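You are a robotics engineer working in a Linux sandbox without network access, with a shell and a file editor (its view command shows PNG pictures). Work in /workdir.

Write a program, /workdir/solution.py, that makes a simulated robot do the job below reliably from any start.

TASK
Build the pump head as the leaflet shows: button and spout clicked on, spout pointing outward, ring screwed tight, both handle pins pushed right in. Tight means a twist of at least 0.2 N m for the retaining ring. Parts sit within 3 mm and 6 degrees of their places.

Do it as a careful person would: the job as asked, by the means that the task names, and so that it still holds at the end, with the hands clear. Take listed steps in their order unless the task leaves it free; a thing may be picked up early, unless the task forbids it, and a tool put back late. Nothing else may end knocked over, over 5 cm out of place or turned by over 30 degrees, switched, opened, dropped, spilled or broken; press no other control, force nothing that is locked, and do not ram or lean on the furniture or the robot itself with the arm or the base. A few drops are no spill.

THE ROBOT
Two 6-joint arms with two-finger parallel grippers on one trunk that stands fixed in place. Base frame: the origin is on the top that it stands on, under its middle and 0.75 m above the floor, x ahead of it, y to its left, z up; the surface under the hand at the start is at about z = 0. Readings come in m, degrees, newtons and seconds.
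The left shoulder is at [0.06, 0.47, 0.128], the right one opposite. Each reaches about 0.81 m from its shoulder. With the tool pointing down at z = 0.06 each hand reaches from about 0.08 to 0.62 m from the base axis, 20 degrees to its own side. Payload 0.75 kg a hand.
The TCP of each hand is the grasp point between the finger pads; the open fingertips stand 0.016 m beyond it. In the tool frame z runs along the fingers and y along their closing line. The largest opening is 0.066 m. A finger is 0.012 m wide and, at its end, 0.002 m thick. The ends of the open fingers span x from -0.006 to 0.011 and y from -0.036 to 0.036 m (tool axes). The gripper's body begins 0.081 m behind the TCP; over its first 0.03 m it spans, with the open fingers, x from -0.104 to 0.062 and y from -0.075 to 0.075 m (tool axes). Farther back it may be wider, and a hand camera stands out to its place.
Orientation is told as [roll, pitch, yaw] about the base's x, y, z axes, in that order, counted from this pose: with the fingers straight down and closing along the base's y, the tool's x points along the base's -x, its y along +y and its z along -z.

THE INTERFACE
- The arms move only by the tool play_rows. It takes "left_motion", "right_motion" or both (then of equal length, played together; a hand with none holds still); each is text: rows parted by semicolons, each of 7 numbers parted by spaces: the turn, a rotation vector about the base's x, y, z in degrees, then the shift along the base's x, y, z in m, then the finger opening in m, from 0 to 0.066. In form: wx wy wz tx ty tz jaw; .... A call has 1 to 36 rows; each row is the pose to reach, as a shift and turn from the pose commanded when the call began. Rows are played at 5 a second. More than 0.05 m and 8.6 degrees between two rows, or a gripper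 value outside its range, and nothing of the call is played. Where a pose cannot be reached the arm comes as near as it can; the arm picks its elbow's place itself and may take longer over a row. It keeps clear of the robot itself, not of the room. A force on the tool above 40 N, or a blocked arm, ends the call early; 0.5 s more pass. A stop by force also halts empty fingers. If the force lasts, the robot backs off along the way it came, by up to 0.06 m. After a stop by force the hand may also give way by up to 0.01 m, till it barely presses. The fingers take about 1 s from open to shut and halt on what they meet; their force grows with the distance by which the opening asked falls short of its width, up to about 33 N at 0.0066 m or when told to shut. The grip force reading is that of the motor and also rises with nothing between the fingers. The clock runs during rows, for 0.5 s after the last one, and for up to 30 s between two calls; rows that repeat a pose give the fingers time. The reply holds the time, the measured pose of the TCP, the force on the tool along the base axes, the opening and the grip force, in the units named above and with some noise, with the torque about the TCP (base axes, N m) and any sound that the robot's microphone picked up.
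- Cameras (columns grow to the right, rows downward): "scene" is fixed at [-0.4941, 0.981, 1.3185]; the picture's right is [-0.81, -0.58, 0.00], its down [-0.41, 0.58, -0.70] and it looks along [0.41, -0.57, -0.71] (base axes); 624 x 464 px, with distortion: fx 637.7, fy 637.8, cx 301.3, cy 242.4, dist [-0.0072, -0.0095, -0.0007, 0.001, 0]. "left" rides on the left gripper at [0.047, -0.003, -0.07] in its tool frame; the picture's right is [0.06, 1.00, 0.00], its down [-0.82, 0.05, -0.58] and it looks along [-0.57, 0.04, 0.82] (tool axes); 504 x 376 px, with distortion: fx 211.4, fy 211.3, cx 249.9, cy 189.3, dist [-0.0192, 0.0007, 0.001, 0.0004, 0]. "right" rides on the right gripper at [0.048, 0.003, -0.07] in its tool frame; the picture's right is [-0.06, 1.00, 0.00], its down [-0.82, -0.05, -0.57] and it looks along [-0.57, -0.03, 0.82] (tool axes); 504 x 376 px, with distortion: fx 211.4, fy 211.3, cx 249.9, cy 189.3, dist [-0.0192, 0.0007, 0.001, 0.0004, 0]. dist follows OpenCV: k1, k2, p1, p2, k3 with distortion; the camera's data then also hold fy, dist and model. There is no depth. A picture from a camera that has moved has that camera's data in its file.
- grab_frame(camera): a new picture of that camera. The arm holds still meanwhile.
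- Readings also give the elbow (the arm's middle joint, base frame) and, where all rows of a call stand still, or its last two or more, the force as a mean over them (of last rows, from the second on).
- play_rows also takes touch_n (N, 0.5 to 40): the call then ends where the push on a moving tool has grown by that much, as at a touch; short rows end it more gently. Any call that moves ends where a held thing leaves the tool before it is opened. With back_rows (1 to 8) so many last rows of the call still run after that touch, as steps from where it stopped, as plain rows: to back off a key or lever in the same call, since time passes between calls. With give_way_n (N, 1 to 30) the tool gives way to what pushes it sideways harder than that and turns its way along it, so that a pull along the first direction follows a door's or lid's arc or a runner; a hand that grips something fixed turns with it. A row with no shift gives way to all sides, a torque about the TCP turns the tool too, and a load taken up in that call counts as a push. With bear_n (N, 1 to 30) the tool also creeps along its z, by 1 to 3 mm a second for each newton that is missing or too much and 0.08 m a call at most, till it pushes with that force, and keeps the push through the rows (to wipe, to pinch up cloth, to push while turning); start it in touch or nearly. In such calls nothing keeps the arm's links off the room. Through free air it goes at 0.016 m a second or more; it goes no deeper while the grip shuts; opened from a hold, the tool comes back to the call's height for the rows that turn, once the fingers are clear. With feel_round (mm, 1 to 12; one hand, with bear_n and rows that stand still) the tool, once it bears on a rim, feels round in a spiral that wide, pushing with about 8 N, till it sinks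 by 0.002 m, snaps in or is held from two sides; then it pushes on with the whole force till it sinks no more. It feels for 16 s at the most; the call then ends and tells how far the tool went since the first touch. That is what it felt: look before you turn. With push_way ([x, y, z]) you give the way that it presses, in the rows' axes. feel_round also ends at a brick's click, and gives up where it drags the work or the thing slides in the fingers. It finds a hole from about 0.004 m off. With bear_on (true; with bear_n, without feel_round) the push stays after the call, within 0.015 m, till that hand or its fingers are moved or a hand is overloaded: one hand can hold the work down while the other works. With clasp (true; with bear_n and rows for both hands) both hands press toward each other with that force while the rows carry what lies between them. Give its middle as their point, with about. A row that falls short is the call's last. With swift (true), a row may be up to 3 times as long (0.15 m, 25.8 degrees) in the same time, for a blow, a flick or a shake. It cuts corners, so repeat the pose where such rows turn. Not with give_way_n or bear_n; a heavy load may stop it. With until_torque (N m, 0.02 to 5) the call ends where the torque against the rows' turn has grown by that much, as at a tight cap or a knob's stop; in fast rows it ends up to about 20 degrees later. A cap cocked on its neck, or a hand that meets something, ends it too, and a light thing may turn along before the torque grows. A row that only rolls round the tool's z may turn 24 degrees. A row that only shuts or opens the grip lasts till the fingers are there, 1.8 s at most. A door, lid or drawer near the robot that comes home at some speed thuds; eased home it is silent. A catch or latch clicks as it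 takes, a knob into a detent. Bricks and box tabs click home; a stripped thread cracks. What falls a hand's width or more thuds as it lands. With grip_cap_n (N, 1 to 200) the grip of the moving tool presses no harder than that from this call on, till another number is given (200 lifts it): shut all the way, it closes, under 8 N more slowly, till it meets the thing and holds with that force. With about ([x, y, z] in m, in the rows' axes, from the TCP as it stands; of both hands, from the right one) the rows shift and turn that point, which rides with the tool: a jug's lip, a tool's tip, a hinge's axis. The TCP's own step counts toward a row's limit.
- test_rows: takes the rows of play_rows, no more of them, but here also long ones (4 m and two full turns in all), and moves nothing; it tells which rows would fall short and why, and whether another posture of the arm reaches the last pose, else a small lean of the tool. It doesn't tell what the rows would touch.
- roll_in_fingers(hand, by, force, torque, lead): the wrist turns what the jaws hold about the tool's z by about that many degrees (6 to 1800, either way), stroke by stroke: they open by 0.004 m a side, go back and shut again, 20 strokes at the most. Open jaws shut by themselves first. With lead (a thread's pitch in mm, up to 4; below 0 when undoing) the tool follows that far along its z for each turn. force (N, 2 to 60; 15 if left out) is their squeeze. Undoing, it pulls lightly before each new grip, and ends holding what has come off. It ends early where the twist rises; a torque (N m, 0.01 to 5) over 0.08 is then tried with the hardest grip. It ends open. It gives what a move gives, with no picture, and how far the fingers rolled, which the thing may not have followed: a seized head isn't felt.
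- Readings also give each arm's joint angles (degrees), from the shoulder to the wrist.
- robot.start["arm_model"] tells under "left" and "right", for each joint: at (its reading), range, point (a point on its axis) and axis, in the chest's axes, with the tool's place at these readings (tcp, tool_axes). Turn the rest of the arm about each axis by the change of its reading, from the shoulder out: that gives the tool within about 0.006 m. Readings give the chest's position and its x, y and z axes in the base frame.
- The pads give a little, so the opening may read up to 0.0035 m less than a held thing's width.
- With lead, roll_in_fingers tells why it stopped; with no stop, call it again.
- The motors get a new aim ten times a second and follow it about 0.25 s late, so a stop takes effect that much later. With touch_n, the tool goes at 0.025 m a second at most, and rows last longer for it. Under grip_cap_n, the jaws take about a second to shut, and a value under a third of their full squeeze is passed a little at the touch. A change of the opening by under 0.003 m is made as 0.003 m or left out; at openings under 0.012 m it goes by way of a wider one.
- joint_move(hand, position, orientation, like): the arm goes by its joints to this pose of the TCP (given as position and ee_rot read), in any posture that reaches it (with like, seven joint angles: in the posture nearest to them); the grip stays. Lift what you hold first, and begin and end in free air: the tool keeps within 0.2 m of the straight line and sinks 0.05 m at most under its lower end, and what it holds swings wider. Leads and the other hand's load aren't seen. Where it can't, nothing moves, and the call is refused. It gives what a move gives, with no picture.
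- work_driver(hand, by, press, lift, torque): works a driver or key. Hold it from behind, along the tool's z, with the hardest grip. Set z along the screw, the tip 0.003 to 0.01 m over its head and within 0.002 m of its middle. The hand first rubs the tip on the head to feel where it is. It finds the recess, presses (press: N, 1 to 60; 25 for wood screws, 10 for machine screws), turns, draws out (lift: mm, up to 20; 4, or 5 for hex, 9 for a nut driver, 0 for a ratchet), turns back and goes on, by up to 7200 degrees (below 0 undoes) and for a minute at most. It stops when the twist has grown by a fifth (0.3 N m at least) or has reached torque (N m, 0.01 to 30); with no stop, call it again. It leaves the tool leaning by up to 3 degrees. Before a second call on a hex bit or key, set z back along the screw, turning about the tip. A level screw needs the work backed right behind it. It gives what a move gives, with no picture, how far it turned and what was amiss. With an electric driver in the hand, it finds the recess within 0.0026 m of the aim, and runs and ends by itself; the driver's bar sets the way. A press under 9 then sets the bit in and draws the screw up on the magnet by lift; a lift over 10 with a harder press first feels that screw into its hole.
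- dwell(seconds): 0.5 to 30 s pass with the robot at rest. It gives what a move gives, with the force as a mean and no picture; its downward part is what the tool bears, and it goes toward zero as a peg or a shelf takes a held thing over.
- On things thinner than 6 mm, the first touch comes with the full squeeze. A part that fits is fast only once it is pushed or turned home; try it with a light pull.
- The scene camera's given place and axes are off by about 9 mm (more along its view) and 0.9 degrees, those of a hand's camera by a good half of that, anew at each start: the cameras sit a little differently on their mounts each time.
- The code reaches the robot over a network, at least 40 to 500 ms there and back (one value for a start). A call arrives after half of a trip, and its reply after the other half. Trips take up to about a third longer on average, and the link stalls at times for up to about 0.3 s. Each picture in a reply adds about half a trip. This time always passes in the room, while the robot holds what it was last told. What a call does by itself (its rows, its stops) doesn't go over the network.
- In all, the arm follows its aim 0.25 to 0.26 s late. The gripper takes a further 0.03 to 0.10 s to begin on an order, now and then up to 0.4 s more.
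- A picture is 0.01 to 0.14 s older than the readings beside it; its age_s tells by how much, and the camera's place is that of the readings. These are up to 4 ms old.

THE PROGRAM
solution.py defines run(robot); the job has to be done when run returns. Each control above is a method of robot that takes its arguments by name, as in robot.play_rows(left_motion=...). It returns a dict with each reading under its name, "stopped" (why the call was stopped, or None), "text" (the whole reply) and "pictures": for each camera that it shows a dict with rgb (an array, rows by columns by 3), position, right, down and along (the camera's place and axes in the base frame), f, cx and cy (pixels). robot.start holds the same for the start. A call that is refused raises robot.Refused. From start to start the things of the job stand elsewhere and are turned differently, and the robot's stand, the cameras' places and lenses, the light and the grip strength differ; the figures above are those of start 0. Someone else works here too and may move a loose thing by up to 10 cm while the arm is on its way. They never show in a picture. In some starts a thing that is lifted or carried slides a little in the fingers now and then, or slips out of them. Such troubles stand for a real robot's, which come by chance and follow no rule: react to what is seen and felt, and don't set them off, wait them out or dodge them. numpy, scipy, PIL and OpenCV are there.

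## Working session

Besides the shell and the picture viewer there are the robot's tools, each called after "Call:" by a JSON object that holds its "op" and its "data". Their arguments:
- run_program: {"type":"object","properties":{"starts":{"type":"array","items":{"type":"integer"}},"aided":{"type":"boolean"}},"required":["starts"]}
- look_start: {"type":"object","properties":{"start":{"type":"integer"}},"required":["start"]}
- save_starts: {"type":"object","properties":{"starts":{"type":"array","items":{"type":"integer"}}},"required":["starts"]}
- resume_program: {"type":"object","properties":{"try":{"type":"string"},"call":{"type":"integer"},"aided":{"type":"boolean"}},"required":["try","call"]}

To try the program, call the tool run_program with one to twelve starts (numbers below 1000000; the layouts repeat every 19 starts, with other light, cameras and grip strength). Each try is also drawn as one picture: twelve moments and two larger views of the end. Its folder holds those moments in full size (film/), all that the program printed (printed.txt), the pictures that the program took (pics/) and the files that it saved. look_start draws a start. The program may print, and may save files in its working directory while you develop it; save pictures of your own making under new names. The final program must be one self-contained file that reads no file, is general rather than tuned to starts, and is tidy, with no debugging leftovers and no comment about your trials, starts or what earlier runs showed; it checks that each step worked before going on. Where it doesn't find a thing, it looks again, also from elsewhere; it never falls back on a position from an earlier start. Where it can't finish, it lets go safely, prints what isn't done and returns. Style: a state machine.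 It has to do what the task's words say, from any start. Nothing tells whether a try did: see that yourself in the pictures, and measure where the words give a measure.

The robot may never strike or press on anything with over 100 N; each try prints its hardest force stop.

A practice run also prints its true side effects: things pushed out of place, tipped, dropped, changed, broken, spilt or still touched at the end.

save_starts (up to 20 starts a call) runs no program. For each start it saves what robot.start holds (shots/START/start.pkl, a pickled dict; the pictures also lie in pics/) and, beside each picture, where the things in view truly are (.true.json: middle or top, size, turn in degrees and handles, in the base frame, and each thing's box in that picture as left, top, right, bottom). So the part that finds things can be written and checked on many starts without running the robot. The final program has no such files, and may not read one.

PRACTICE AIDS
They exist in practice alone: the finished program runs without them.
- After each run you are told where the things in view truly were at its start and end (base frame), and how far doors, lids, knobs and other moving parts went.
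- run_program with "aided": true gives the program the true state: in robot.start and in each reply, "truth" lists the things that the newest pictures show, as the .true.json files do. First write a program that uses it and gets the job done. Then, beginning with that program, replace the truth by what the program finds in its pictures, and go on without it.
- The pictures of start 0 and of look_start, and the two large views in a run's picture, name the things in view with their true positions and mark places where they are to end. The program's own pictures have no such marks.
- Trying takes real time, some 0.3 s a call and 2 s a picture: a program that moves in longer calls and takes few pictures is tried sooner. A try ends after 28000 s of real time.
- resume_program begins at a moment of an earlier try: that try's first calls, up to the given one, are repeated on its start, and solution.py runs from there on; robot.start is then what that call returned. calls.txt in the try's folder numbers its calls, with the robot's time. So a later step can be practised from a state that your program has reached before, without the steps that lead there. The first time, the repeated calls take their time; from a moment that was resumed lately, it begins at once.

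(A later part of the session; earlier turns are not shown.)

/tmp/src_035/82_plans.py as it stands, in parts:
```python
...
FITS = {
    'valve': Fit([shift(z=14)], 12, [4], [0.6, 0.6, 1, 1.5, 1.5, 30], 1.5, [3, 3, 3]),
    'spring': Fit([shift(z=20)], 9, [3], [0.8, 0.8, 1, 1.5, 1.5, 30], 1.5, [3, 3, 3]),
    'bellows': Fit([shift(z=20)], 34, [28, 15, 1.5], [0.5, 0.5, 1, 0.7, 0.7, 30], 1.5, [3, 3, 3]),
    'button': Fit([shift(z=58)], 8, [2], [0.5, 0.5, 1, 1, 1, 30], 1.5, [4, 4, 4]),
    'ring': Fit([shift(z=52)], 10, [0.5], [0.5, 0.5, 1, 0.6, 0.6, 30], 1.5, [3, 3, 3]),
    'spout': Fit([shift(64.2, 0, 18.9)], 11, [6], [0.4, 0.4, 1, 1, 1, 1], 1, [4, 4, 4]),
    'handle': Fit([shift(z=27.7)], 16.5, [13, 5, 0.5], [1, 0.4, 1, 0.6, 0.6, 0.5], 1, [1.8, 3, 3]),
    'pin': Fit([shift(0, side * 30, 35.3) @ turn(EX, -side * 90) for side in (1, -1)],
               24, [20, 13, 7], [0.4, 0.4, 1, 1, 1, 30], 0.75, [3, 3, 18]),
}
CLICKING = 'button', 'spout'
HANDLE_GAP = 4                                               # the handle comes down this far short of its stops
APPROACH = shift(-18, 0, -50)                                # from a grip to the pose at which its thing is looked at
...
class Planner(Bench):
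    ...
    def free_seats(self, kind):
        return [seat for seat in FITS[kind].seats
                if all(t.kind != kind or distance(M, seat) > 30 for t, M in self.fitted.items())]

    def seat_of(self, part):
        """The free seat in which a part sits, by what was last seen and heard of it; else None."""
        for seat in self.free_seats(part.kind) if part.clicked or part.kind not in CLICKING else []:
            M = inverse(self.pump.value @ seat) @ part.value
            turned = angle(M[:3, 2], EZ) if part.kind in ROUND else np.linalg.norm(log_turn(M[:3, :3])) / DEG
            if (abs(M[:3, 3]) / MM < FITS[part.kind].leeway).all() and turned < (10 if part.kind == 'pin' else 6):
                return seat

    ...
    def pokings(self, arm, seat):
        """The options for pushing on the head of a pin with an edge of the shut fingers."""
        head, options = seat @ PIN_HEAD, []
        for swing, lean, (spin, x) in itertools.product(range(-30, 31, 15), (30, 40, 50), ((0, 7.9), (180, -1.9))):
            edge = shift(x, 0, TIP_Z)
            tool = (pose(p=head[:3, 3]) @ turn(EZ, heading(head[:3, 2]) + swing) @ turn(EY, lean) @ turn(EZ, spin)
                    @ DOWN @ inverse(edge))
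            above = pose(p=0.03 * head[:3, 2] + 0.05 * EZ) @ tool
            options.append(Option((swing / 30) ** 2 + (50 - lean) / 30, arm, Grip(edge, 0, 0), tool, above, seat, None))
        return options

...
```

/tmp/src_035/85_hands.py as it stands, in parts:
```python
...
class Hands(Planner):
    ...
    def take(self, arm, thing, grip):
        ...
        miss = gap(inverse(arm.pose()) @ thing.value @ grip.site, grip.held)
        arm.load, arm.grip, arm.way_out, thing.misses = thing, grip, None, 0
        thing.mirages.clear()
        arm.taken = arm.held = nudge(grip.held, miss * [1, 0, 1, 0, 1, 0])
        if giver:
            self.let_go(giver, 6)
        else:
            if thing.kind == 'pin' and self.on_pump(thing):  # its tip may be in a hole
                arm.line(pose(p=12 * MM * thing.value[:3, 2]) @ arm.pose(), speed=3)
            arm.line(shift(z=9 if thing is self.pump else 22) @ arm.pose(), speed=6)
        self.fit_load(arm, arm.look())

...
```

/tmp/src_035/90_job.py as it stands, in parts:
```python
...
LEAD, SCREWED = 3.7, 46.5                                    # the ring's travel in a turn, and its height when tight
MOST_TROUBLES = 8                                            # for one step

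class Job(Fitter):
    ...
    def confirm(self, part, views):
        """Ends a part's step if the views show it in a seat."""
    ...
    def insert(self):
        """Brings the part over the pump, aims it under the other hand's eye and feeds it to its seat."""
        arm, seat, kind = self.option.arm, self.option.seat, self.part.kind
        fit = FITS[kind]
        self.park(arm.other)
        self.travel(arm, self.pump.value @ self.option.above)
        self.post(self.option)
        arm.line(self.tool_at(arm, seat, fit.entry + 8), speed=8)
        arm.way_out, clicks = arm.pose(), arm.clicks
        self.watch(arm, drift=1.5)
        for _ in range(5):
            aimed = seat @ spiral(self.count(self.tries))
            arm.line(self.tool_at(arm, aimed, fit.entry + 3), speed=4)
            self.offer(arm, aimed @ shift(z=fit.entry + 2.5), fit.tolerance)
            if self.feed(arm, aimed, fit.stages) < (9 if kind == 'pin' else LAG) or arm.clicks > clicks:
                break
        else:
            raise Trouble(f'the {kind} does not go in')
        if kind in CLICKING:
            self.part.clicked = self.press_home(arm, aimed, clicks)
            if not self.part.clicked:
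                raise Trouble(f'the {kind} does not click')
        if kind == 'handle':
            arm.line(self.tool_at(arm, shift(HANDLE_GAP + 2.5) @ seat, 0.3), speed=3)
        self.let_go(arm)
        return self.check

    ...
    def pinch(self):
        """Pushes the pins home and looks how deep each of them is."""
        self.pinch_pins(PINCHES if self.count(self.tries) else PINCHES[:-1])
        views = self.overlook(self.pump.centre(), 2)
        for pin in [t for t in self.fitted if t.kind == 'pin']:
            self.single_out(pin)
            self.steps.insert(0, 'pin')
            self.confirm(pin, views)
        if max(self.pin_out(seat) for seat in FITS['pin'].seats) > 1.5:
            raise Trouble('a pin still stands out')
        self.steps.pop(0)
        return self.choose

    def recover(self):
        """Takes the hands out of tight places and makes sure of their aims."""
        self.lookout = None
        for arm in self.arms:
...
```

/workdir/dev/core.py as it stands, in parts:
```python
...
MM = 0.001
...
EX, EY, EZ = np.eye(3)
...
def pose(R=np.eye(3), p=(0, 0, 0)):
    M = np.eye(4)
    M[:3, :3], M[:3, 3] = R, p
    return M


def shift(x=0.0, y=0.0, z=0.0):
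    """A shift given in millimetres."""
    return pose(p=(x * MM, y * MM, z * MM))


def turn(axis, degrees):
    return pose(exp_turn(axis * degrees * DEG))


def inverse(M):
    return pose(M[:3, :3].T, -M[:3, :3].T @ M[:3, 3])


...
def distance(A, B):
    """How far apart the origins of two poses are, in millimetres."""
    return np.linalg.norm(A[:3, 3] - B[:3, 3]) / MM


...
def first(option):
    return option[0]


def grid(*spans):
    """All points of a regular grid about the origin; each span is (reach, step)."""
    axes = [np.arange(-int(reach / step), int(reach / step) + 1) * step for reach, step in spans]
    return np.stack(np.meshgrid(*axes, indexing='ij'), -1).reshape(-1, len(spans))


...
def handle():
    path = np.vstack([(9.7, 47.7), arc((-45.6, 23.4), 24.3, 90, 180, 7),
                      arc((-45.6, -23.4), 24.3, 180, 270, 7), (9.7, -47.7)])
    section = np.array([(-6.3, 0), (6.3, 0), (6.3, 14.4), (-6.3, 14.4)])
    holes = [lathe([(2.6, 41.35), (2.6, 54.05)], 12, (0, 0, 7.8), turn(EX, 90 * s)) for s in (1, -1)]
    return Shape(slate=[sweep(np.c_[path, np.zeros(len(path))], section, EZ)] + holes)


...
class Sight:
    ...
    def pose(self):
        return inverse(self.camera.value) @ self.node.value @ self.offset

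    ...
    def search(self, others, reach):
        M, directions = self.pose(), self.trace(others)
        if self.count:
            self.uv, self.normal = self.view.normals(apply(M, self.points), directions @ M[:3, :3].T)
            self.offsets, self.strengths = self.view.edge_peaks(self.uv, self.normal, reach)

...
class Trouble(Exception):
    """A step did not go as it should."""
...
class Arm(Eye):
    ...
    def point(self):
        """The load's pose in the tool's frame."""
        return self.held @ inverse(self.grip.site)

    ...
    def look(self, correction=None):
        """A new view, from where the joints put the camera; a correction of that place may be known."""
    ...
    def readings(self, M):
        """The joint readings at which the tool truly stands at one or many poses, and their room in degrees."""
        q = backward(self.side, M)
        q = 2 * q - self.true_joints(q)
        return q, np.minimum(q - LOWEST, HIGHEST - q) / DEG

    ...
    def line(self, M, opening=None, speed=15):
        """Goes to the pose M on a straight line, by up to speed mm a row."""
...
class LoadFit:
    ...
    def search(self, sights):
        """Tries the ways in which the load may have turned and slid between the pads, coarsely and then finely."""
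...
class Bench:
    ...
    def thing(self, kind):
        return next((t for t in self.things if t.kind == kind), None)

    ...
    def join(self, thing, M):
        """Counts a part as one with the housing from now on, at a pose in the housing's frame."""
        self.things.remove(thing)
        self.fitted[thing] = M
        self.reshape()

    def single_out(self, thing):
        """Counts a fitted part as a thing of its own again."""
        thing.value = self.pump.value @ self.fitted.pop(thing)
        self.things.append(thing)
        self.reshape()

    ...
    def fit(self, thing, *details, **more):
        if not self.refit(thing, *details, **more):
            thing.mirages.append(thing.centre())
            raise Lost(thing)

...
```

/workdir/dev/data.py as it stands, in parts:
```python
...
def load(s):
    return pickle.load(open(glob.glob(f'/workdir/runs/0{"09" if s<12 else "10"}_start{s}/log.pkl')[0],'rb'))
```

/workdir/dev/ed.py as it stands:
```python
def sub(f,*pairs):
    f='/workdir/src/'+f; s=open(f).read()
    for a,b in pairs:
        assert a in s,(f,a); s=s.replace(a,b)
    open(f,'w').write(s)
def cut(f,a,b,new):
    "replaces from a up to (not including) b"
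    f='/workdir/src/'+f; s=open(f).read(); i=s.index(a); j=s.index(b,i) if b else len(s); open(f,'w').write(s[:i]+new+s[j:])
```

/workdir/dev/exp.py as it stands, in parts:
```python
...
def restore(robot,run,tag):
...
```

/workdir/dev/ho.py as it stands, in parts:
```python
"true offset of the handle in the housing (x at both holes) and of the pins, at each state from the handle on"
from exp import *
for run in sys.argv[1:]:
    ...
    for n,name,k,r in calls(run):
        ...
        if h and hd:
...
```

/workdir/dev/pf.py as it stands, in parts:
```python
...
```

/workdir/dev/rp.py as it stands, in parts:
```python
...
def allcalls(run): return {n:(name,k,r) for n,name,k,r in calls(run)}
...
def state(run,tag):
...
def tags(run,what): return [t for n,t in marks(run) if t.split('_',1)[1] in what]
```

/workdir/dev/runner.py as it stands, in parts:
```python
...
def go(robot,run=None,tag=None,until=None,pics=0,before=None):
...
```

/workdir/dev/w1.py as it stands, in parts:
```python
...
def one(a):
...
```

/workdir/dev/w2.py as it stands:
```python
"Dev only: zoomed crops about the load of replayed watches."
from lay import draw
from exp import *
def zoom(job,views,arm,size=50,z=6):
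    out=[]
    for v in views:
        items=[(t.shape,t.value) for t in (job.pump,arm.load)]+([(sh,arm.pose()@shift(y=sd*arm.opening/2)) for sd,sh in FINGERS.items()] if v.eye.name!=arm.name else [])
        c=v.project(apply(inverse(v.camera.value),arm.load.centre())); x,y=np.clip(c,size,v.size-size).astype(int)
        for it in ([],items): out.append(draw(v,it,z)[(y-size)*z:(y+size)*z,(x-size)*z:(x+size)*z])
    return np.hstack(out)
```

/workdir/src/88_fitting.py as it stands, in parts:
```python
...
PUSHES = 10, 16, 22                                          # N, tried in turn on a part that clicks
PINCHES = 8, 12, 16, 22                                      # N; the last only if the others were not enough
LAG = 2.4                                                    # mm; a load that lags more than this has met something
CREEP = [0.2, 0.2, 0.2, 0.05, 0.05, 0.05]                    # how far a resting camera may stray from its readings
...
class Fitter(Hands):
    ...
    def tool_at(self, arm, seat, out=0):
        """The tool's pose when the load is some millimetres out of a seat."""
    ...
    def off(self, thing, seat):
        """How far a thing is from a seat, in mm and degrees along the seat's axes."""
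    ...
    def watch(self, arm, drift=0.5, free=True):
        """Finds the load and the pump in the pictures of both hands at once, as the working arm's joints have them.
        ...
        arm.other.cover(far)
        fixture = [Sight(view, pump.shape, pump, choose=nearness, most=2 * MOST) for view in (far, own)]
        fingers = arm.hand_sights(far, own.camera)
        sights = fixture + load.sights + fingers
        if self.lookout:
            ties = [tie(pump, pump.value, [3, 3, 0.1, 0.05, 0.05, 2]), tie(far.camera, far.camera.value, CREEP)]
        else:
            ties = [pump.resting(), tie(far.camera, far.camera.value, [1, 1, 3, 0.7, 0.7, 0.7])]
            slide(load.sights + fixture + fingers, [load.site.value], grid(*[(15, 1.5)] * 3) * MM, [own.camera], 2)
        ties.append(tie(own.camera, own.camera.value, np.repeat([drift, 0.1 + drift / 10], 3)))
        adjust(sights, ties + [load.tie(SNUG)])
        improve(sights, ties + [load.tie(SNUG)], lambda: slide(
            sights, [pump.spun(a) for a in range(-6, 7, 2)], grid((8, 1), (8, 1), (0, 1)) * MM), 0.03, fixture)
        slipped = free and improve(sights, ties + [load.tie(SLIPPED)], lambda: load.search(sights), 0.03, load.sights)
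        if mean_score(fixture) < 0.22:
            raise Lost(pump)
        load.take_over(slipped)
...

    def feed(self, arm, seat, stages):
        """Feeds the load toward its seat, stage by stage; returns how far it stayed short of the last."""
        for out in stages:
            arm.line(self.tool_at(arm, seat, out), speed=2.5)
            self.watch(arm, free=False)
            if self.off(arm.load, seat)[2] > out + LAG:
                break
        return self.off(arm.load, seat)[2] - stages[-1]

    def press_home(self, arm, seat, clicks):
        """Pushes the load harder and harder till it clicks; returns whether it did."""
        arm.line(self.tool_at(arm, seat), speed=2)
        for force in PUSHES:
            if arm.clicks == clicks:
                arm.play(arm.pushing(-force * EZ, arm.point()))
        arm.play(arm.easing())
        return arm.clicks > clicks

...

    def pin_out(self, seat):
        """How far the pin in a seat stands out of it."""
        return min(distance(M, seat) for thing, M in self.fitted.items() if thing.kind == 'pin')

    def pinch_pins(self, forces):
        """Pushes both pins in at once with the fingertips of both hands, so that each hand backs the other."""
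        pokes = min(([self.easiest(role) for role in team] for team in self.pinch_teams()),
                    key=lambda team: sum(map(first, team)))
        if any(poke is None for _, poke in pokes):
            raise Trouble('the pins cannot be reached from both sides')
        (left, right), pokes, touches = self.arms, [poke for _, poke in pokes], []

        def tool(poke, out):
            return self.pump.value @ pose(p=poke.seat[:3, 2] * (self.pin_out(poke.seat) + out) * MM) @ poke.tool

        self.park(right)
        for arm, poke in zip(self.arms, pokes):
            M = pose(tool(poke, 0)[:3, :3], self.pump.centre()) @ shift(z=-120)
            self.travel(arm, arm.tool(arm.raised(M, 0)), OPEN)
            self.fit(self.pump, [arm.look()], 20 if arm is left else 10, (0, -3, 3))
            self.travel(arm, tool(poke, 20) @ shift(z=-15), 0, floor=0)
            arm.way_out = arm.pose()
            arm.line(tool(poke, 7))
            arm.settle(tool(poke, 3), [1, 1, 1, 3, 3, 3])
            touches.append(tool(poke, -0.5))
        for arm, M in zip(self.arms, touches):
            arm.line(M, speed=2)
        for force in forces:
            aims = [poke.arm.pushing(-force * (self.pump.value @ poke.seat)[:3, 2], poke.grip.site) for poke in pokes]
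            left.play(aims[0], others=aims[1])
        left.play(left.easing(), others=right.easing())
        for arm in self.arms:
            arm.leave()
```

View /workdir/v/a.png

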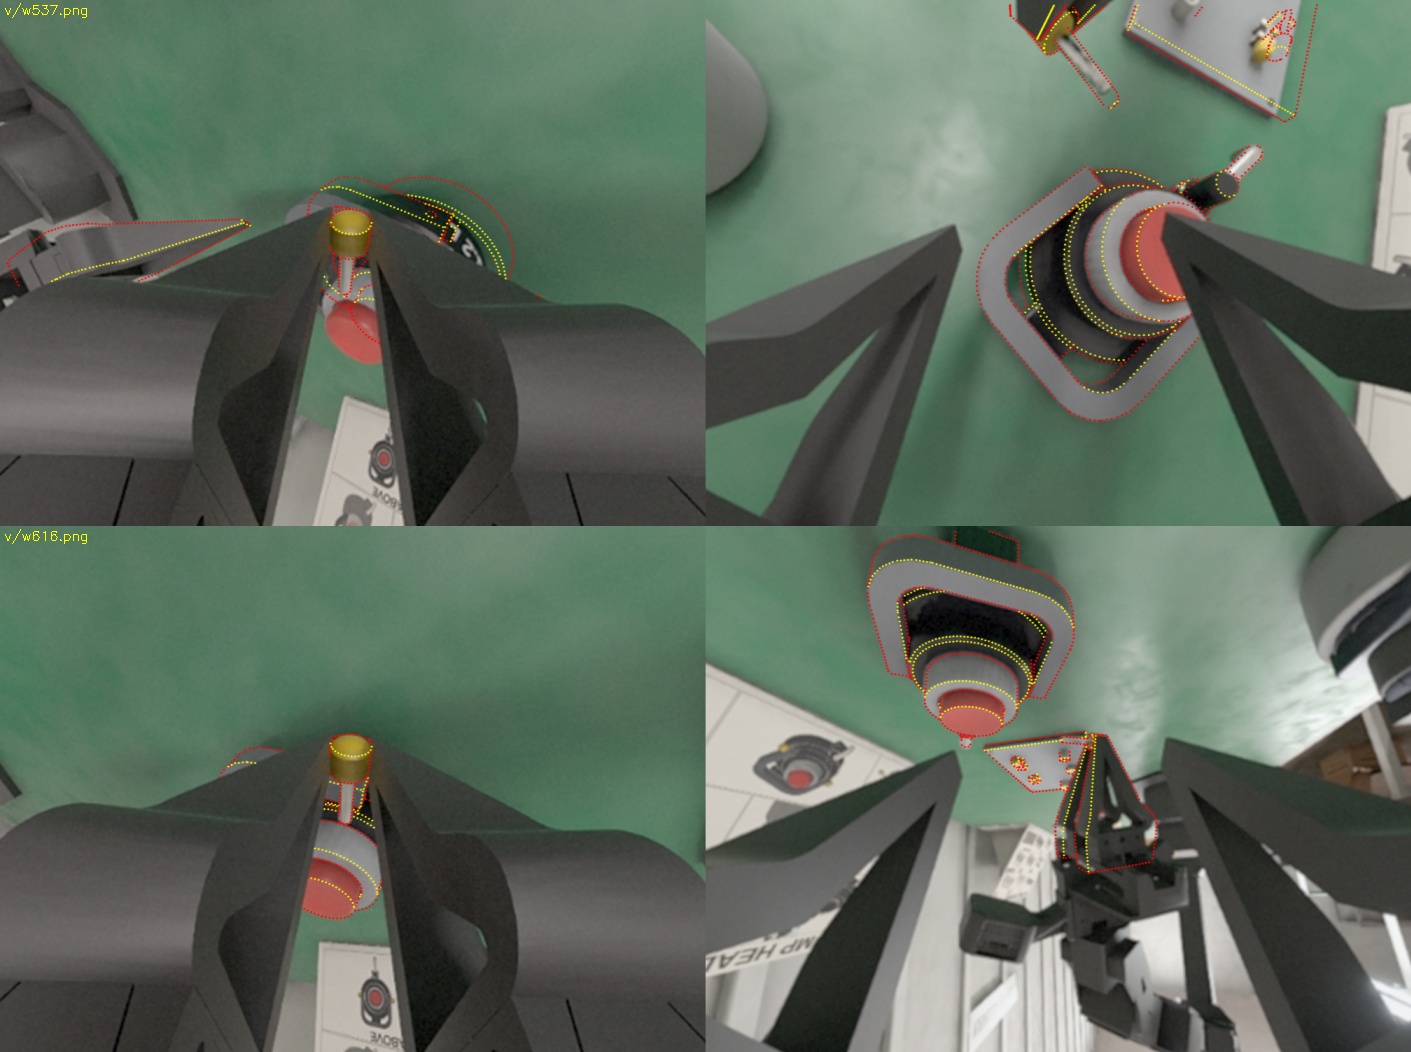

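```bash
cd /workdir/dev; export OMP_NUM_THREADS=1 OPENBLAS_NUM_THREADS=1; cat > w8.py <<'E'
"all first two watches of all inserts: errors and the least score of a sight with enough points"
import w1
from w1 import *
def improve2(sights,ties,search,margin,judges):
    r=w1._im(sights,ties,search,margin,judges); w1.SC[:]=[x.score if x.count>15 else 9.99 for x in sights if x.weight]; return r
core.improve=improve2
if __name__=='__main__':
    runs=[a for a in sys.argv[1:] if '_start' in a]; kinds=[a for a in sys.argv[1:] if a in NAME] or list(NAME)
    jobs=[(r,t) for r in runs for t in tags(r,['insert']) if restore(None,r,t).part.kind in kinds]; E=[];S=[];T=[]
    with Pool(2) as p:
        for out in p.imap(one,jobs):
            for i,o in enumerate(out):
                if len(o)==3: print(*o)
                elif o[4] is not None:
                    e=np.linalg.norm(o[4][0]); E.append((i,e)); S.append(min(o[5])); T.append(o[8])
                    if e>4 or min(o[5])<float(os.environ.get('LOW',0.2)): print(o[0],o[1],o[2],i,'err',o[4][0].round(0),'sc',(o[5]*100).astype(int))
    E=np.array(E)
    for i in range(int(E[:,0].max())+1): print(i,(E[:,0]==i).sum(),np.percentile(E[E[:,0]==i,1],[50,80,95]))
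    print('least score',np.percentile(S,[1,5,10,25,50]),'time',np.mean(T))
E
time N=3 python3 w8.py 035_start{5,9,11,12,13,14,15,16,17,18}
```

```text
start12 195 button 0 err [ 0. -0.  0.] sc [52 31 34 59 19 21]
start12 198 button 1 err [ 1. -0.  1.] sc [52 28 35 60 22 12]
start12 203 button 2 err [ 1. -1. -0.] sc [53 26 36 59 23 16]
start13 133 spring 2 err [-0.  1. -5.] sc [39 33 40 47 63 55]
start15 404 spout 0 err [0. 1. 2.] sc [41 43 34 43 19 85]
start17 537 pin 0 err [-11.  -9.  13.] sc [46 17 48 28 81 24]
start17 541 pin 1 err [-9. -3. 16.] sc [48  9 44 45 46 20]
start17 546 pin 2 err [-9. -3. 17.] sc [46  8 35 37 33 22]
start17 1092 pin 0 err [11. -0. -0.] sc [41 39 66 45 77 74]
start17 1095 pin 1 err [11.  0. -0.] sc [40 39 66 49 46 73]
start17 1101 pin 2 err [10.  0. -1.] sc [39 42 63 47 60 66]
start17 1269 pin 0 err [ 1. -8. -2.] sc [33 40 27 24 58 68]
start17 1272 pin 1 err [ 0. -8. -0.] sc [33 19 25 10 67 70]
start17 1276 pin 2 err [-0. -6. -0.] sc [33 23 27 14 68 68]
start17 1455 pin 0 err [-11.  -3.   1.] sc [ 26  22  66  49 999  70]
start17 1458 pin 1 err [-11.  -1.   2.] sc [ 26  26  56  50 999  82]
start17 1462 pin 2 err [-10.  -1.   2.] sc [ 27  28  50  53 999  81]
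0 105 [1.17 1.74 3.59]
1 105 [1.14 1.64 3.15]
2 105 [1.1  1.72 3.36]
least score [0.13 0.24 0.28 0.34 0.39] time 0.5454463186718169
real	1m56.794s
user	3m41.313s
sys	0m7.282s
```

```bash
cd /workdir/dev; export OMP_NUM_THREADS=1 OPENBLAS_NUM_THREADS=1; cat > w9.py <<'E'
"how large the shift found by the first watch is"
import w1
from w1 import *
_slide=core.slide; SH=[]
def slide(sights,poses,shifts,riders=(),blur=1.5):
    b=sights[0].node.value; r=_slide(sights,poses,shifts,riders,blur)
    if riders: SH.append((sights[0].node.value-b)[:3,3]/MM)
    return r
core.slide=slide
def two(a):
    SH.clear(); o=one(a); return a,list(SH),o
if __name__=='__main__':
    runs=[a for a in sys.argv[1:] if '_start' in a]; A=[]
    jobs=[(r,t) for r in runs for t in tags(r,['insert'])]
    with Pool(2) as p:
        for a,sh,o in p.imap(two,jobs):
            if sh:
                A.append(sh[0])
                if np.linalg.norm(sh[0])>11: print(a,sh[0],o[0][2],o[0][4][0].round(0))
    A=np.array(A); print(A.std(0),np.percentile(np.linalg.norm(A,axis=1),[50,80,95]))
E
time N=1 python3 w9.py 035_start{5,9,11,12,13,14,15,16,17,18}
```

```text
('035_start17', '526_insert') [  1.5 -12.   13.5] pin [-11.  -9.  13.]
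[1.05 2.16 1.92] [2.12 3.35 4.93]
real	1m4.304s
user	1m59.575s
sys	0m6.399s
```

```bash
cd /workdir/dev; export OMP_NUM_THREADS=1 OPENBLAS_NUM_THREADS=1; for s in 5 9 11 12 15 16 18; do python3 pl.py 035_start$s | grep insert | awk '{n=NF; s=""; for(i=(n>9?n-8:1);i<=n;i++) s=s" "$i; print s}'; done; grep -h "measure pin" ../runs/035_start{5,9,11,12,15,16,18}/log.txt | cut -c17-56 | head -30 | paste - - 
```

```text
 579 o21(-1,22,-1 t1) 582 o14(-2,15,1 t1) 585 o9(-1,11,-0 t1)
 643 o21(-0,21,-0 t0) 646 o14(1,13,1 t0) 649 o9(0,8,-0 t1)
 591 o22(1,22,2 t1) 594 o14(-0,13,1 t1) 597 o9(1,10,1 t1)
 671 o22(0,22,1 t1) 674 o15(1,15,1 t1) 677 o10(-0,9,2 t0)
 693 o21(1,22,-0 t3) 696 o14(1,14,-0 t3) 699 o8(-0,8,-0 t3)
 773 o21(1,22,-0 t0) 776 o13(-0,13,-0 t0) 779 o9(-0,9,-0 t4)
 511 o21(-1,21,-0 t2) 514 o14(0,13,-0 t2) 517 o7(0,7,-0 t2)
 599 o21(1,23,1 t0) 602 o13(0,14,-0 t0) 605 o9(-1,8,-0 t3)
 534 o21(0,21,-0 t-1) 537 o14(-0,14,-0 t-1) 540 o9(1,8,-0 t-1)
 600 o20(2,21,-0 t2) 603 o14(1,14,-0 t2) 606 o7(-0,8,-0 t2)
 498 o21(0,21,-0 t2) 501 o14(1,14,-0 t2) 504 o8(0,9,-0 t2)
 571 o22(-1,21,1 t0) 574 o14(-0,13,-0 t0) 577 o8(-1,9,1 t0)
 532 o21(-1,22,-0 t1) 535 o14(-0,15,1 t1) 538 o8(-1,9,-0 t1)
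 600 o19(0,21,-0 t0) 603 o15(1,15,1 t0) 606 o9(-0,9,-0 t5)
off [-0.1 -0.7 10.9 -0.5 -0.3 -0.1] sc [	off [-0.9  1.2  8.9 -0.3  0.9 -0.1] sc [
off [-1.  -0.7 10.2 -0.7 -0.1  0. ] sc [	off [ 0.1  1.3  2.4 -0.5  0.2  0. ] sc [
off [-1.   0.6  0.2  0.8  0.1  0.1] sc [	off [ 1.1  1.3  0.4 -0.5  0.  -0. ] sc [
off [ 1.3  1.  10.   0.1  0.  -0. ] sc [	off [-0.4 -0.9 10.9  0.2  0.2  0.1] sc [
off [ 0.2  0.2  5.8 -0.5  0.5  0.1] sc [	off [-0.4 -0.3  2.3  0.1 -0.8 -0. ] sc [
off [ 0.1  0.3 -0.6 -0.7  0.1  0. ] sc [	off [-0.7 -0.2  0.3  0.3  0.9 -0.1] sc [
off [-0.8  1.   8.4  0.2  0.5 -0. ] sc [	off [ 0.8 -1.   9.2 -0.2 -0.4 -0. ] sc [
off [-0.2 -0.1 -0.6  0.2 -0.4 -0.1] sc [	off [ 0.3  0.9 -0.3  0.6  0.5  0. ] sc [
off [-0.2  0.6  7.6  0.1  0.2 -0.1] sc [	off [ 0.6 -1.3 10.1  0.6 -0.1 -0. ] sc [
off [-0.3  0.2  0.1 -0.4 -0.7 -0.1] sc [	off [ 0.9  0.1  3.2  0.5 -0.1  0.1] sc [
off [-0.1  0.1 -1.1  0.  -0.2 -0. ] sc [	off [ 1.1 -0.2 -0.2  0.6  0.4 -0. ] sc [
off [-0.7  1.1  8.9  0.2  0.4 -0.1] sc [	off [-0.3 -1.   7.9 -0.4 -0.9 -0.1] sc [
off [-0.9  0.2 -0.  -0.4  0.2  0. ] sc [	off [ 0.   0.6  1.2  0.8 -0.2  0. ] sc [
off [-0.1  1.2  9.1 -0.3  0.1  0. ] sc [	off [-0.1 -1.2  9.7  0.2 -0.7 -0.1] sc [
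off [-0.2  1.3  1.4 -0.7 -0.3 -0.1] sc [	off [-0.5  0.1  3.1  0.   0.8  0. ] sc [
```

```bash
cd /workdir/dev; export OMP_NUM_THREADS=1 OPENBLAS_NUM_THREADS=1; PYTHONPATH=. python3 - <<'E'
from ed import *
sub('88_fitting.py',
('grid(*[(15, 1.5)] * 3) * MM, [own.camera], 2)','grid(*[(9, 1.5)] * 3) * MM, [own.camera], 2)'),
('''PINCHES = 8, 12, 16, 22                                      # N; the last only if the others were not enough
''','''PINCHES = 8, 14, 20                                          # N; the last only if the others were not enough
HOOKING = (2.2, 23, -6), (2.2, 15.6, -6), (-1.5, 15.6, -6), (-3, 12.5, -2), (-4, 11, 0)      # aside, out and roll
'''),
('''            touches.append(tool(poke, -0.5))
        for arm, M in zip(self.arms, touches):
            arm.line(M, speed=2)
''','''        for arm, poke in zip(self.arms, pokes):
            arm.line(tool(poke, -0.5), speed=2)
        for arm, poke in zip(self.arms, pokes):
            arm.line(tool(poke, -1 - self.pin_out(poke.seat)), speed=2)
'''),
("(left, right), pokes, touches = self.arms, [poke for _, poke in pokes], []","(left, right), pokes = self.arms, [poke for _, poke in pokes]"))
cut('88_fitting.py','    def feed(self','    def press_home','''    def feed(self, arm, seat, stages, lag=LAG):
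        """Feeds the load toward its seat, stage by stage; returns whether it followed to the last."""
        for out in stages:
            arm.line(self.tool_at(arm, seat, out), speed=2.5)
            self.watch(arm, free=False)
            if self.off(arm.load, seat)[2] > out + lag:
                return False
        return True

    def hook(self, arm, seat, stages):
        """Feeds the handle, which fits closely round two lugs.

        One end goes down beside its lug and draws it along, which brings the other lug clear of the other end."""
        for aside, out, roll in HOOKING:
            arm.line(self.tool_at(arm, seat @ shift(0, aside, out) @ turn(EX, roll)), speed=2.5)
        self.watch(arm, free=False)
        return self.off(arm.load, seat)[2] < out + LAG and self.feed(arm, seat, stages)

    def thread(self, arm, seat, stages):
        """Feeds a pin into the handle. If it then misses the hole in the lug, it draws the handle toward its stop."""
        if not self.feed(arm, seat, stages[:-1]):
            return False
        for drawn in (0, 2, 4):
            if drawn:
                self.feed(arm, shift(drawn) @ seat, stages[-2:-1])
            if self.feed(arm, seat, stages[-1:], 4):
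                break
        return True

''')
sub('90_job.py',
('''            if self.feed(arm, aimed, fit.stages) < (9 if kind == 'pin' else LAG) or arm.clicks > clicks:''',
'''            if feed(arm, aimed, fit.stages) or arm.clicks > clicks:'''),
("        fit = FITS[kind]\n        self.park","        fit, feed = FITS[kind], {'handle': self.hook, 'pin': self.thread}.get(kind, self.feed)\n        self.park"))
sub('82_plans.py',
("16.5, [13, 5, 0.5], [1, 0.4, 1, 0.6, 0.6, 0.5]","16.5, [5, 0.5], [1, 0.8, 1, 0.6, 0.6, 0.6]"),
("24, [20, 13, 7], [0.4","24, [20, 13, 5], [0.4"),
("tool = (pose(p=head[:3, 3]) @ turn","tool = (pose(p=head[:3, 3] - MM * EZ) @ turn"))
E
cd ..; python3 build.py; cat solution.py; grep -n "insert\|pinch" runs/035_start{11,13,17,14,9}/marks.txt | awk -F'[/: ]' '{printf "%s:%s ",$2,$5}' | sed 's/035_start//g'
```

```text
import os,sys; sys.path.insert(0,'/workdir/dev')
from runner import go
def run(robot): go(robot)
11:60_insert 11:124_insert 11:167_insert 11:219_insert 11:272_insert 11:422_insert 11:482_insert 11:547_insert 11:616_insert 11:671_insert 11:741_insert 11:802_pinch 13:79_insert 13:117_insert 13:155_insert 13:205_insert 13:249_insert 13:388_insert 13:452_insert 13:504_insert 13:602_insert 13:687_insert 13:738_insert 13:800_insert 13:868_pinch 13:933_insert 13:965_pinch 13:1003_pinch 13:1039_pinch 17:59_insert 17:103_insert 17:142_insert 17:191_insert 17:232_insert 17:371_insert 17:461_insert 17:526_insert 17:603_insert 17:713_insert 17:768_pinch 17:844_insert 17:959_insert 17:1078_insert 17:1179_pinch 17:1258_insert 17:1354_insert 17:1441_insert 14:59_insert 14:104_insert 14:143_insert 14:188_insert 14:228_insert 14:361_insert 14:431_insert 14:485_insert 14:555_insert 14:771_insert 14:859_insert 14:912_pinch 14:949_pinch 9:76_insert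 9:114_insert 9:169_insert 9:235_insert 9:279_insert 9:399_insert 9:481_insert 9:547_insert 9:633_insert 9:704_pinch 9:740_pinch 
```

```bash
cd /workdir; sed -n 1,62p src/55_search.py; grep -n "def restore" -A14 dev/exp.py; grep -n "def here" -A5 dev/exp.py
```

```text
# ------------------------------------------------------------------------------------ finding the parts

SOLID = 0.15                                                 # the weight of a thing's area against its edges
LAYERS = (4 + 8 * np.arange(7)) * MM
UPSIDE_DOWN, ON_SIDE = turn(EX, 180), turn(EY, 90)
RESTS = {                                                    # the ways in which each part can lie
    'tray': [np.eye(4)], 'housing': [np.eye(4)], 'handle': [np.eye(4)],
    'bellows': [np.eye(4), ON_SIDE, turn(EY, 156)], 'ring': [np.eye(4), UPSIDE_DOWN],
    'button': [np.eye(4), UPSIDE_DOWN], 'valve': [np.eye(4), UPSIDE_DOWN, turn(EY, 73), turn(EY, 99)],
    'pin': [ON_SIDE, turn(EY, 80), UPSIDE_DOWN], 'spout': [np.eye(4), turn(EX, 90), turn(EX, -90)],
    'spring': [np.eye(4), ON_SIDE],
}
CRADLES = {                                                  # where the tray is shaped to hold a part
    'pin': [shift(36, y, 16) @ turn(EX, 90) for y in (-46.5, 28.5)], 'valve': [shift(-35, -75, 9)],
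    'spout': [shift(-12, 65, 10.5) @ turn(EZ, 180)], 'spring': [shift(-35, -10, 8)],
}
ROBOT = [(0, 0, 0.05), (0.045, 0.47, 0.105), (0.045, -0.47, 0.105)]   # its three feet: x, y, radius
ROUND = {'valve', 'spring', 'bellows', 'button', 'ring', 'pin'}


class Thing(Node):
    """The tray or a part, where it was last seen."""

    def __init__(self, kind, M=np.eye(4), shape=None):
        super().__init__(M)
        self.kind, self.shape, self.score = kind, shape or SHAPES[kind], 0.0
        self.lost, self.clicked, self.searches, self.misses = True, False, 0, 0
        self.mirages = []                                    # the places at which it was sought in vain

    def centre(self):
        return apply(self.value, self.shape.centre)

    def dots(self):
        return apply(self.value, self.shape.dots)

    def among(self, places):
        return any(np.linalg.norm(place - self.centre()) < 0.012 for place in places)

    def spun(self, degrees):
        """Its pose if it were turned about the upright through its middle."""
        middle = self.value[:3, 3] if self.kind == 'housing' else self.centre()
        return pose(p=middle) @ turn(EZ, degrees) @ pose(p=-middle) @ self.value

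    def lowest(self):
        return apply(self.value, self.shape.corners)[:, 2].min()

    def resting(self, loose=10, sinking=0.7):
        """The tie that keeps it near where it is, and level on the mat if it stands there on a flat side."""
        level = pose(exp_turn(np.cross(self.value[:3, 2], EZ) * np.sign(self.value[2, 2]))) @ self.value
        level[:3, 3] = self.value[:3, 3]
        if abs(self.value[2, 2]) < 0.99 or self.kind == 'spout':
            return tie(self, self.value.copy(), [loose, loose, 4, 8, 8, 15])
        on_mat = self.lowest() < (15 if self.shape.radius > 0.04 else 4) * MM
        level[2, 3] -= apply(level, self.shape.corners)[:, 2].min() * on_mat
        return tie(self, level, [loose, loose, sinking if on_mat else 4, 0.4, 0.4, 15])


def cells(points):
    """The rows and columns of the plan's cells under some points."""
    index = np.round((points[..., :2] - PLAN[0, 0]) / CELL).astype(int)
    return tuple(np.moveaxis(np.clip(index, 0, np.array(PLAN.shape[:2]) - 1), -1, 0))

18:def restore(robot,run,tag):
19-    u=U(open(f'/workdir/runs/{run}/state_{tag}.pkl','rb')); u.robot=robot; n,b=u.load()
20-    if robot: robot.n=n
21-    for t in b.things+list(b.fitted): t.shape=SHAPES[t.kind]
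22-    for o,new in [(t,Thing(t.kind)) for t in b.things+list(b.fitted)]:
23-        for k,v in vars(new).items():
24-            if not hasattr(o,k): setattr(o,k,v)
25-    b.reshape()
26-    return b
27-def true(robot,name):
28-    return [(t['centre'],t['yaw'],t['tilt'],t['foot_top_z']) for t in robot.truth or [] if name in t['name']]
29-def snap(b,views,name,z=2):
30-    from lay import draw
31-    items=[(t.shape,t.value) for t in b.things if not t.lost or t is getattr(b,'part',0) or t is b.pump]
32-    def hands(v): return [(sh,a.pose()@shift(y=sd*a.opening/2)) for a in b.arms if a.name!=v.eye.name for sd,sh in FINGERS.items()]
39:def here(): return os.getcwd().split('start')[-1]
```

```bash
cd /workdir/dev; export OMP_NUM_THREADS=1 OPENBLAS_NUM_THREADS=1; PYTHONPATH=. python3 - <<'E'
from ed import *
sub('55_search.py',('''        self.lost, self.clicked, self.searches, self.misses = True, False, 0, 0
''','''        self.lost, self.searches, self.misses = True, 0, 0
        self.unfit = kind in CLICKING                        # known not to be home, whatever the pictures show
'''),("ROUND = {'valve', 'spring', 'bellows', 'button', 'ring', 'pin'}\n","ROUND = {'valve', 'spring', 'bellows', 'button', 'ring', 'pin'}\nCLICKING = {'button', 'spout'}\n"))
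sub('82_plans.py',("CLICKING = 'button', 'spout'\n",""),
("for seat in self.free_seats(part.kind) if part.clicked or part.kind not in CLICKING else []:","for seat in [] if part.unfit else self.free_seats(part.kind):"))
sub('90_job.py',('''        if kind in CLICKING:
            self.part.clicked = self.press_home(arm, aimed, clicks)
            if not self.part.clicked:
                raise Trouble(f'the {kind} does not click')
''','''        self.part.unfit = kind in CLICKING and not self.press_home(arm, aimed, clicks)
        if self.part.unfit:
            raise Trouble(f'the {kind} does not click')
'''),
('''            self.confirm(pin, views)
        if max(self.pin_out(seat) for seat in FITS['pin'].seats) > 1.5:
            raise Trouble('a pin still stands out')
''','''            self.confirm(pin, views)
        pin, out = max(self.pins_out().items(), key=lambda item: item[1])
        if out > JAMMED and self.tries[len(self.steps)] > 1:
            self.single_out(pin)
            self.steps.insert(0, 'pin')
            pin.unfit = True
        if out > 1.5:
            raise Trouble(f'a pin still stands out by {out:.0f} mm')
'''),
('''MOST_TROUBLES = 8 ''','''JAMMED = 9.5                                                 # mm; a pin so far out has not entered its lug
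MOST_TROUBLES = 8 '''))
sub('88_fitting.py',('''    def pin_out(self, seat):
        """How far the pin in a seat stands out of it."""
        return min(distance(M, seat) for thing, M in self.fitted.items() if thing.kind == 'pin')
''','''    def pins_out(self, seats=FITS['pin'].seats):
        """How far each fitted pin stands out of the nearest of some seats."""
        return {pin: min(distance(M, seat) for seat in seats) for pin, M in self.fitted.items() if pin.kind == 'pin'}
'''),
('''        def tool(poke, out):
            return self.pump.value @ pose(p=poke.seat[:3, 2] * (self.pin_out(poke.seat) + out) * MM) @ poke.tool
''','''        def tool(poke, before, home=False):
            """The tool's pose some millimetres before a pin's head, where that is now or where it belongs."""
            out = 0 if home else min(self.pins_out([poke.seat]).values())
            return self.pump.value @ pose(p=poke.seat[:3, 2] * (out + before) * MM) @ poke.tool
'''),
('''        for arm, poke in zip(self.arms, pokes):
            arm.line(tool(poke, -0.5), speed=2)
        for arm, poke in zip(self.arms, pokes):
            arm.line(tool(poke, -1 - self.pin_out(poke.seat)), speed=2)
''','''        for home, poke in itertools.product((False, True), pokes):
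            poke.arm.line(tool(poke, -1, home), speed=2)
'''))
sub('85_hands.py',("pose(p=12 * MM * thing.value[:3, 2])","pose(p=22 * MM * thing.value[:3, 2])"))
E
cd ..; python3 build.py; cat > solution.py <<'E'
import os,sys; sys.path.insert(0,'/workdir/dev')
from runner import go
def run(robot): go(robot,'035','482_insert')
E
cp -r src /tmp/src_036
```

```text
(no output)
```

Call:
{"op": "resume_program", "data": {"try": "035_start11", "call": 482, "aided": true}}

```text
start 11: the program ran to its end; ended at 1279 s after 262 calls; force stops 0; side effects: none; picture: runs/036_start11/film.png
truly, at the start (base frame, m): pump housing middle [0.274, 0.076, 0.027], turned -8.0 degrees; air valve middle [0.414, 0.157, 0.017], turned 23.0 degrees; pump spring middle [0.423, 0.256, 0.017], turned 21.0 degrees; pump bellows middle [0.292, -0.104, 0.023], turned 163.0 degrees; carrying handle middle [0.371, -0.233, 0.008], turned 5.0 degrees; handle pin middle [0.316, 0.296, 0.016], turned 93.0 degrees; handle pin middle [0.316, 0.221, 0.016], turned 93.0 degrees; pump button middle [0.153, -0.019, 0.009], turned -3.0 degrees; retaining ring middle [0.111, -0.215, 0.01], turned -166.0 degrees; pouring spout middle [0.164, 0.327, 0.007], turned -130.0 degrees; leaflet middle [0.563, 0.018, 0.133], turned -90.0 degrees
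truly, at the end (base frame, m): pump housing middle [0.264, -0.005, 0.027], turned 87.0 degrees; carrying handle middle [0.23, -0.003, 0.036], turned 87.0 degrees; handle pin middle [0.266, 0.043, 0.035], turned -176.0 degrees; handle pin middle [0.261, -0.052, 0.035], turned 2.0 degrees; pump button middle [0.264, -0.005, 0.067], turned 160.0 degrees; retaining ring middle [0.264, -0.005, 0.056], turned -74.0 degrees; pouring spout middle [0.349, -0.009, 0.037], turned 89.0 degrees; bezel ring middle [0.319, 0.64, 0.006], turned -90.0 degrees; push button middle [0.224, 0.686, 0.008], turned -90.0 degrees
The pump head is built.
```

```bash
cd /workdir; cat > dev/sl.py <<'E'
"short log: states with call numbers, watch depths, measures, troubles"
import sys,re
for run in sys.argv[1:]:
    out=[]
    for l in open(f'/workdir/runs/{run}/log.txt'):
        s=l.strip()
        if l.startswith('=='):
            p=l.split(); out.append('\n%s %s%s:'%(p[1],p[4],p[5].strip("[]'").join(' _')[:-1] if len(p)>5 else '') if p[4] in('insert','pinch','recover','search','relay') else '')
        elif s.startswith('watch') and '!!' not in s: out.append('%.0f'%float(re.search(r'\[([^]]*)\]',s).group(1).split()[2]))
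        elif s.startswith('measure') and '!!' not in s: out.append('m(%s)'%' '.join(re.search(r'\[([^]]*)\]',s).group(1).split()[:3]))
        elif not l.startswith('   '): out.append('['+s+']')
    print(run,re.sub(' +',' ',' '.join(out)))
E
python3 dev/sl.py 036_start11; cd dev; python3 pf.py 036_start11; python3 ho.py 036_start11
```

```text
036_start11 
482 insert handle: 64 24 19 10 5 1 m(0.5 0.2 1.5) 
533 insert pin: 32 33 27 23 28 26 24 27 26 24 27 20 14 12 14 8 m(0.2 0.6 7.3) 
653 insert pin: 34 33 25 21 14 5 m(-0.1 -1. 5.3) 
710 pinch pinch: m(-0.4 0.8 0.1) m(-0.7 0.9 -1.1) [The pump head is built.]
 before [272.   77.2  47. ] [271.3 -90.   40.7]
728 [273.   76.3  46.7] [271.  -88.3  40.9] gap 164.7 [-3.4, 14.9, 2.2] [-0.3, -12.5, 2.2] []
729 [274.   75.8  45.7] [269.1 -88.6  39.5] gap 164.6 [-5.5, 24.5, 0.3] [-3.5, -21.6, 0.6] []
730 [275.8  76.4  45.5] [269.3 -88.5  39.5] gap 165.1 [2.7, -2.3, -0.1] [3.4, 5.0, 1.0] []
start11 517ch 0.4/0 | 533in 0.4/0 | 615ch -0.3/0[55] | 653in 0.0/0[54] | 683ch 0.0/0[-53,54] | 710pi -0.3/1[-53,55] | 741fi -0.4/0[-47,48]
```

```bash
cd /workdir/dev; export OMP_NUM_THREADS=1 OPENBLAS_NUM_THREADS=1; python3 pl.py 036_start11 500 640; PIC="553 563 566" N=7 python3 w1.py 036_start11 pin | head -7 | cut -c1-140;  ls -t ../v | head -5
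```

```text
= 533 insert: 547 o33(0,33,3 t4) 550 o27(0,27,-1 t1) 553 o23(-1,23,-0 t1) 564 o28(1,27,-1 t1) 568 o26(-0,26,-1 t1) 571 o24(-1,23,-1 t1) 579 o27(1,26,-2 t1) 584 o26(-1,25,-2 t2) 587 o24(0,23,-2 t1) 598 o27(-0,26,1 t1) 601 o20(-2,18,1 t1) 604 o14(-3,12,1 t1) 607 o12(-4,11,-0 t1) 610 o14(-1,13,1 t1) 613 o8(-0,7,1 t1) 
= 615 check: 
start11 544 pin     out  30.7 err [-1.1 -3.6 -3. ] tilt 88.5/94 yaw  0.1 sc [48 43 50 34 87 72] gain [0 4] held [-0.9  2.7  1.4 -0.3]
start11 547 pin     out  32.5 err [-0.5 -0.5  0.1] tilt 94.5/94 yaw -0.2 sc [43 48 62 38 85 66] gain [ 0 12] held [ 0.5 -0.1 -4.6  0.3]
start11 550 pin     out  26.2 err [-0.4 -0.8  0.7] tilt 91.5/91 yaw -0.2 sc [43 50 54 28  0 76] gain [0 0] held [ 0.6 -0.4 -4.5  0.3]
start11 553 pin     out  22.6 err [-0.5  0.4  0.1] tilt 91.5/91 yaw -0.1 sc [44 39 48 37  0 75] gain [3 0] held [ 0.4 -0.2 -4.6  0.4]
start11 564 pin     out  27.5 err [-0.4 -0.1  1. ] tilt 90.3/91 yaw -0.1 sc [44 39 56 42  0 77] gain [0 3] held [ 0.8 -1.  -3.2  0.7]
start11 568 pin     out  25.9 err [-0.2  0.2  0.9] tilt 90.1/91 yaw -0.1 sc [43 41 57 35  0 77] gain [0 0] held [ 0.8 -1.  -3.1  0.3]
start11 571 pin     out  23.4 err [-0.2  0.5  0.6] tilt 90.3/91 yaw -0.0 sc [43 40 46 49  0 74] gain [12  0] held [ 0.9 -1.3 -3.2  0.6]
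z553.png
w553.png
a.png
z537.png
w537.png
```

```bash
cd /workdir/dev; export OMP_NUM_THREADS=1 OPENBLAS_NUM_THREADS=1; cat > w10.py <<'E'
"estimated place of the pin's axis at the handle's face, in the housing's frame, by depth; and whether it then went in"
from rp import *
from multiprocessing import Pool
def one(a):
    run,t=a; job,it=state(run,t); arm=job.option.arm; out=[]; last=None; count=0
    if not arm.load: return out
    job.lookout=None; C=allcalls(run)
    for n,a in it:
        try:
            if a is arm.other and last==(n-1,arm):
                if count==0: job.fit(job.pump,[a.look()],25,turns=range(-6,7,2))
                free=count<3 or job.off(arm.load,job.option.seat)[2]>25 and np.linalg.norm((arm.pose()@arm.point()-arm.load.value)[:3,3])<0.004
                job.watch(arm,[6,1.5,0.5][min(count,2)],free); count+=1
                M=inverse(job.pump.value)@arm.load.value; o=job.off(arm.load,job.option.seat)[2]
                p=(M[:3,3]+M[:3,2]*max(0,24-o)*MM)/MM
                out.append((run[-7:],n,o,p[0],p[2]))
                if count>22: break
        except Trouble as e: break
        last=n,a
    return out
if __name__=='__main__':
    runs=sys.argv[1:]; jobs=[(r,t) for r in runs for t in tags(r,['insert']) if restore(None,r,t).part.kind=='pin']
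    with Pool(2) as p: R=p.map(one,jobs)
    pickle.dump(R,open('/tmp/w10.pkl','wb'))
    ins=np.array([o[3:] for r in R for o in r if 6<o[2]<16]); print('inside',len(ins),ins.mean(0),ins.std(0))
    ok,no=[],[]
    for r in R:
        for a,b,c in zip(r,r[1:],r[2:]):
            if a[2]>25 and b[2]<25 and b[1]-a[1]==3: (ok if c[2]<17 else no).append(a[3:]+b[3:])
    for name,x in(('ok',ok),('no',no)): x=np.array(x); print(name,len(x),x.mean(0),x.std(0))
E
time python3 w10.py 035_start{5,9,11,12,13,14,15,16,18} 036_start11
```

```text
inside 40 [-0.08 35.78] [0.35 0.8 ]
ok 21 [ 0.02 35.95 -0.03 35.77] [0.3  0.49 0.53 0.95]
no 11 [-1.44 36.46 -1.67 36.  ] [2.47 1.97 2.16 2.15]
real	0m41.173s
user	1m13.334s
sys	0m2.104s
```

```bash
cd /workdir/dev; export OMP_NUM_THREADS=1 OPENBLAS_NUM_THREADS=1; PYTHONPATH=. python3 - <<'E'
from ed import *
sub('82_plans.py',("shift(0, side * 30, 35.3)","shift(0, side * 30, 35.7)"))
E
cd ..; python3 build.py; cat > solution.py <<'E'
import os,sys; sys.path.insert(0,'/workdir/dev')
from runner import go
def run(robot): go(robot)
E
cp solution.py dev/sol_dev.py; cp -r src /tmp/src_037
df -h /workdir | tail -1; du -sh runs
```

```text
/dev/vda        252G   10G   72G  13% /
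8.2G	runs
```

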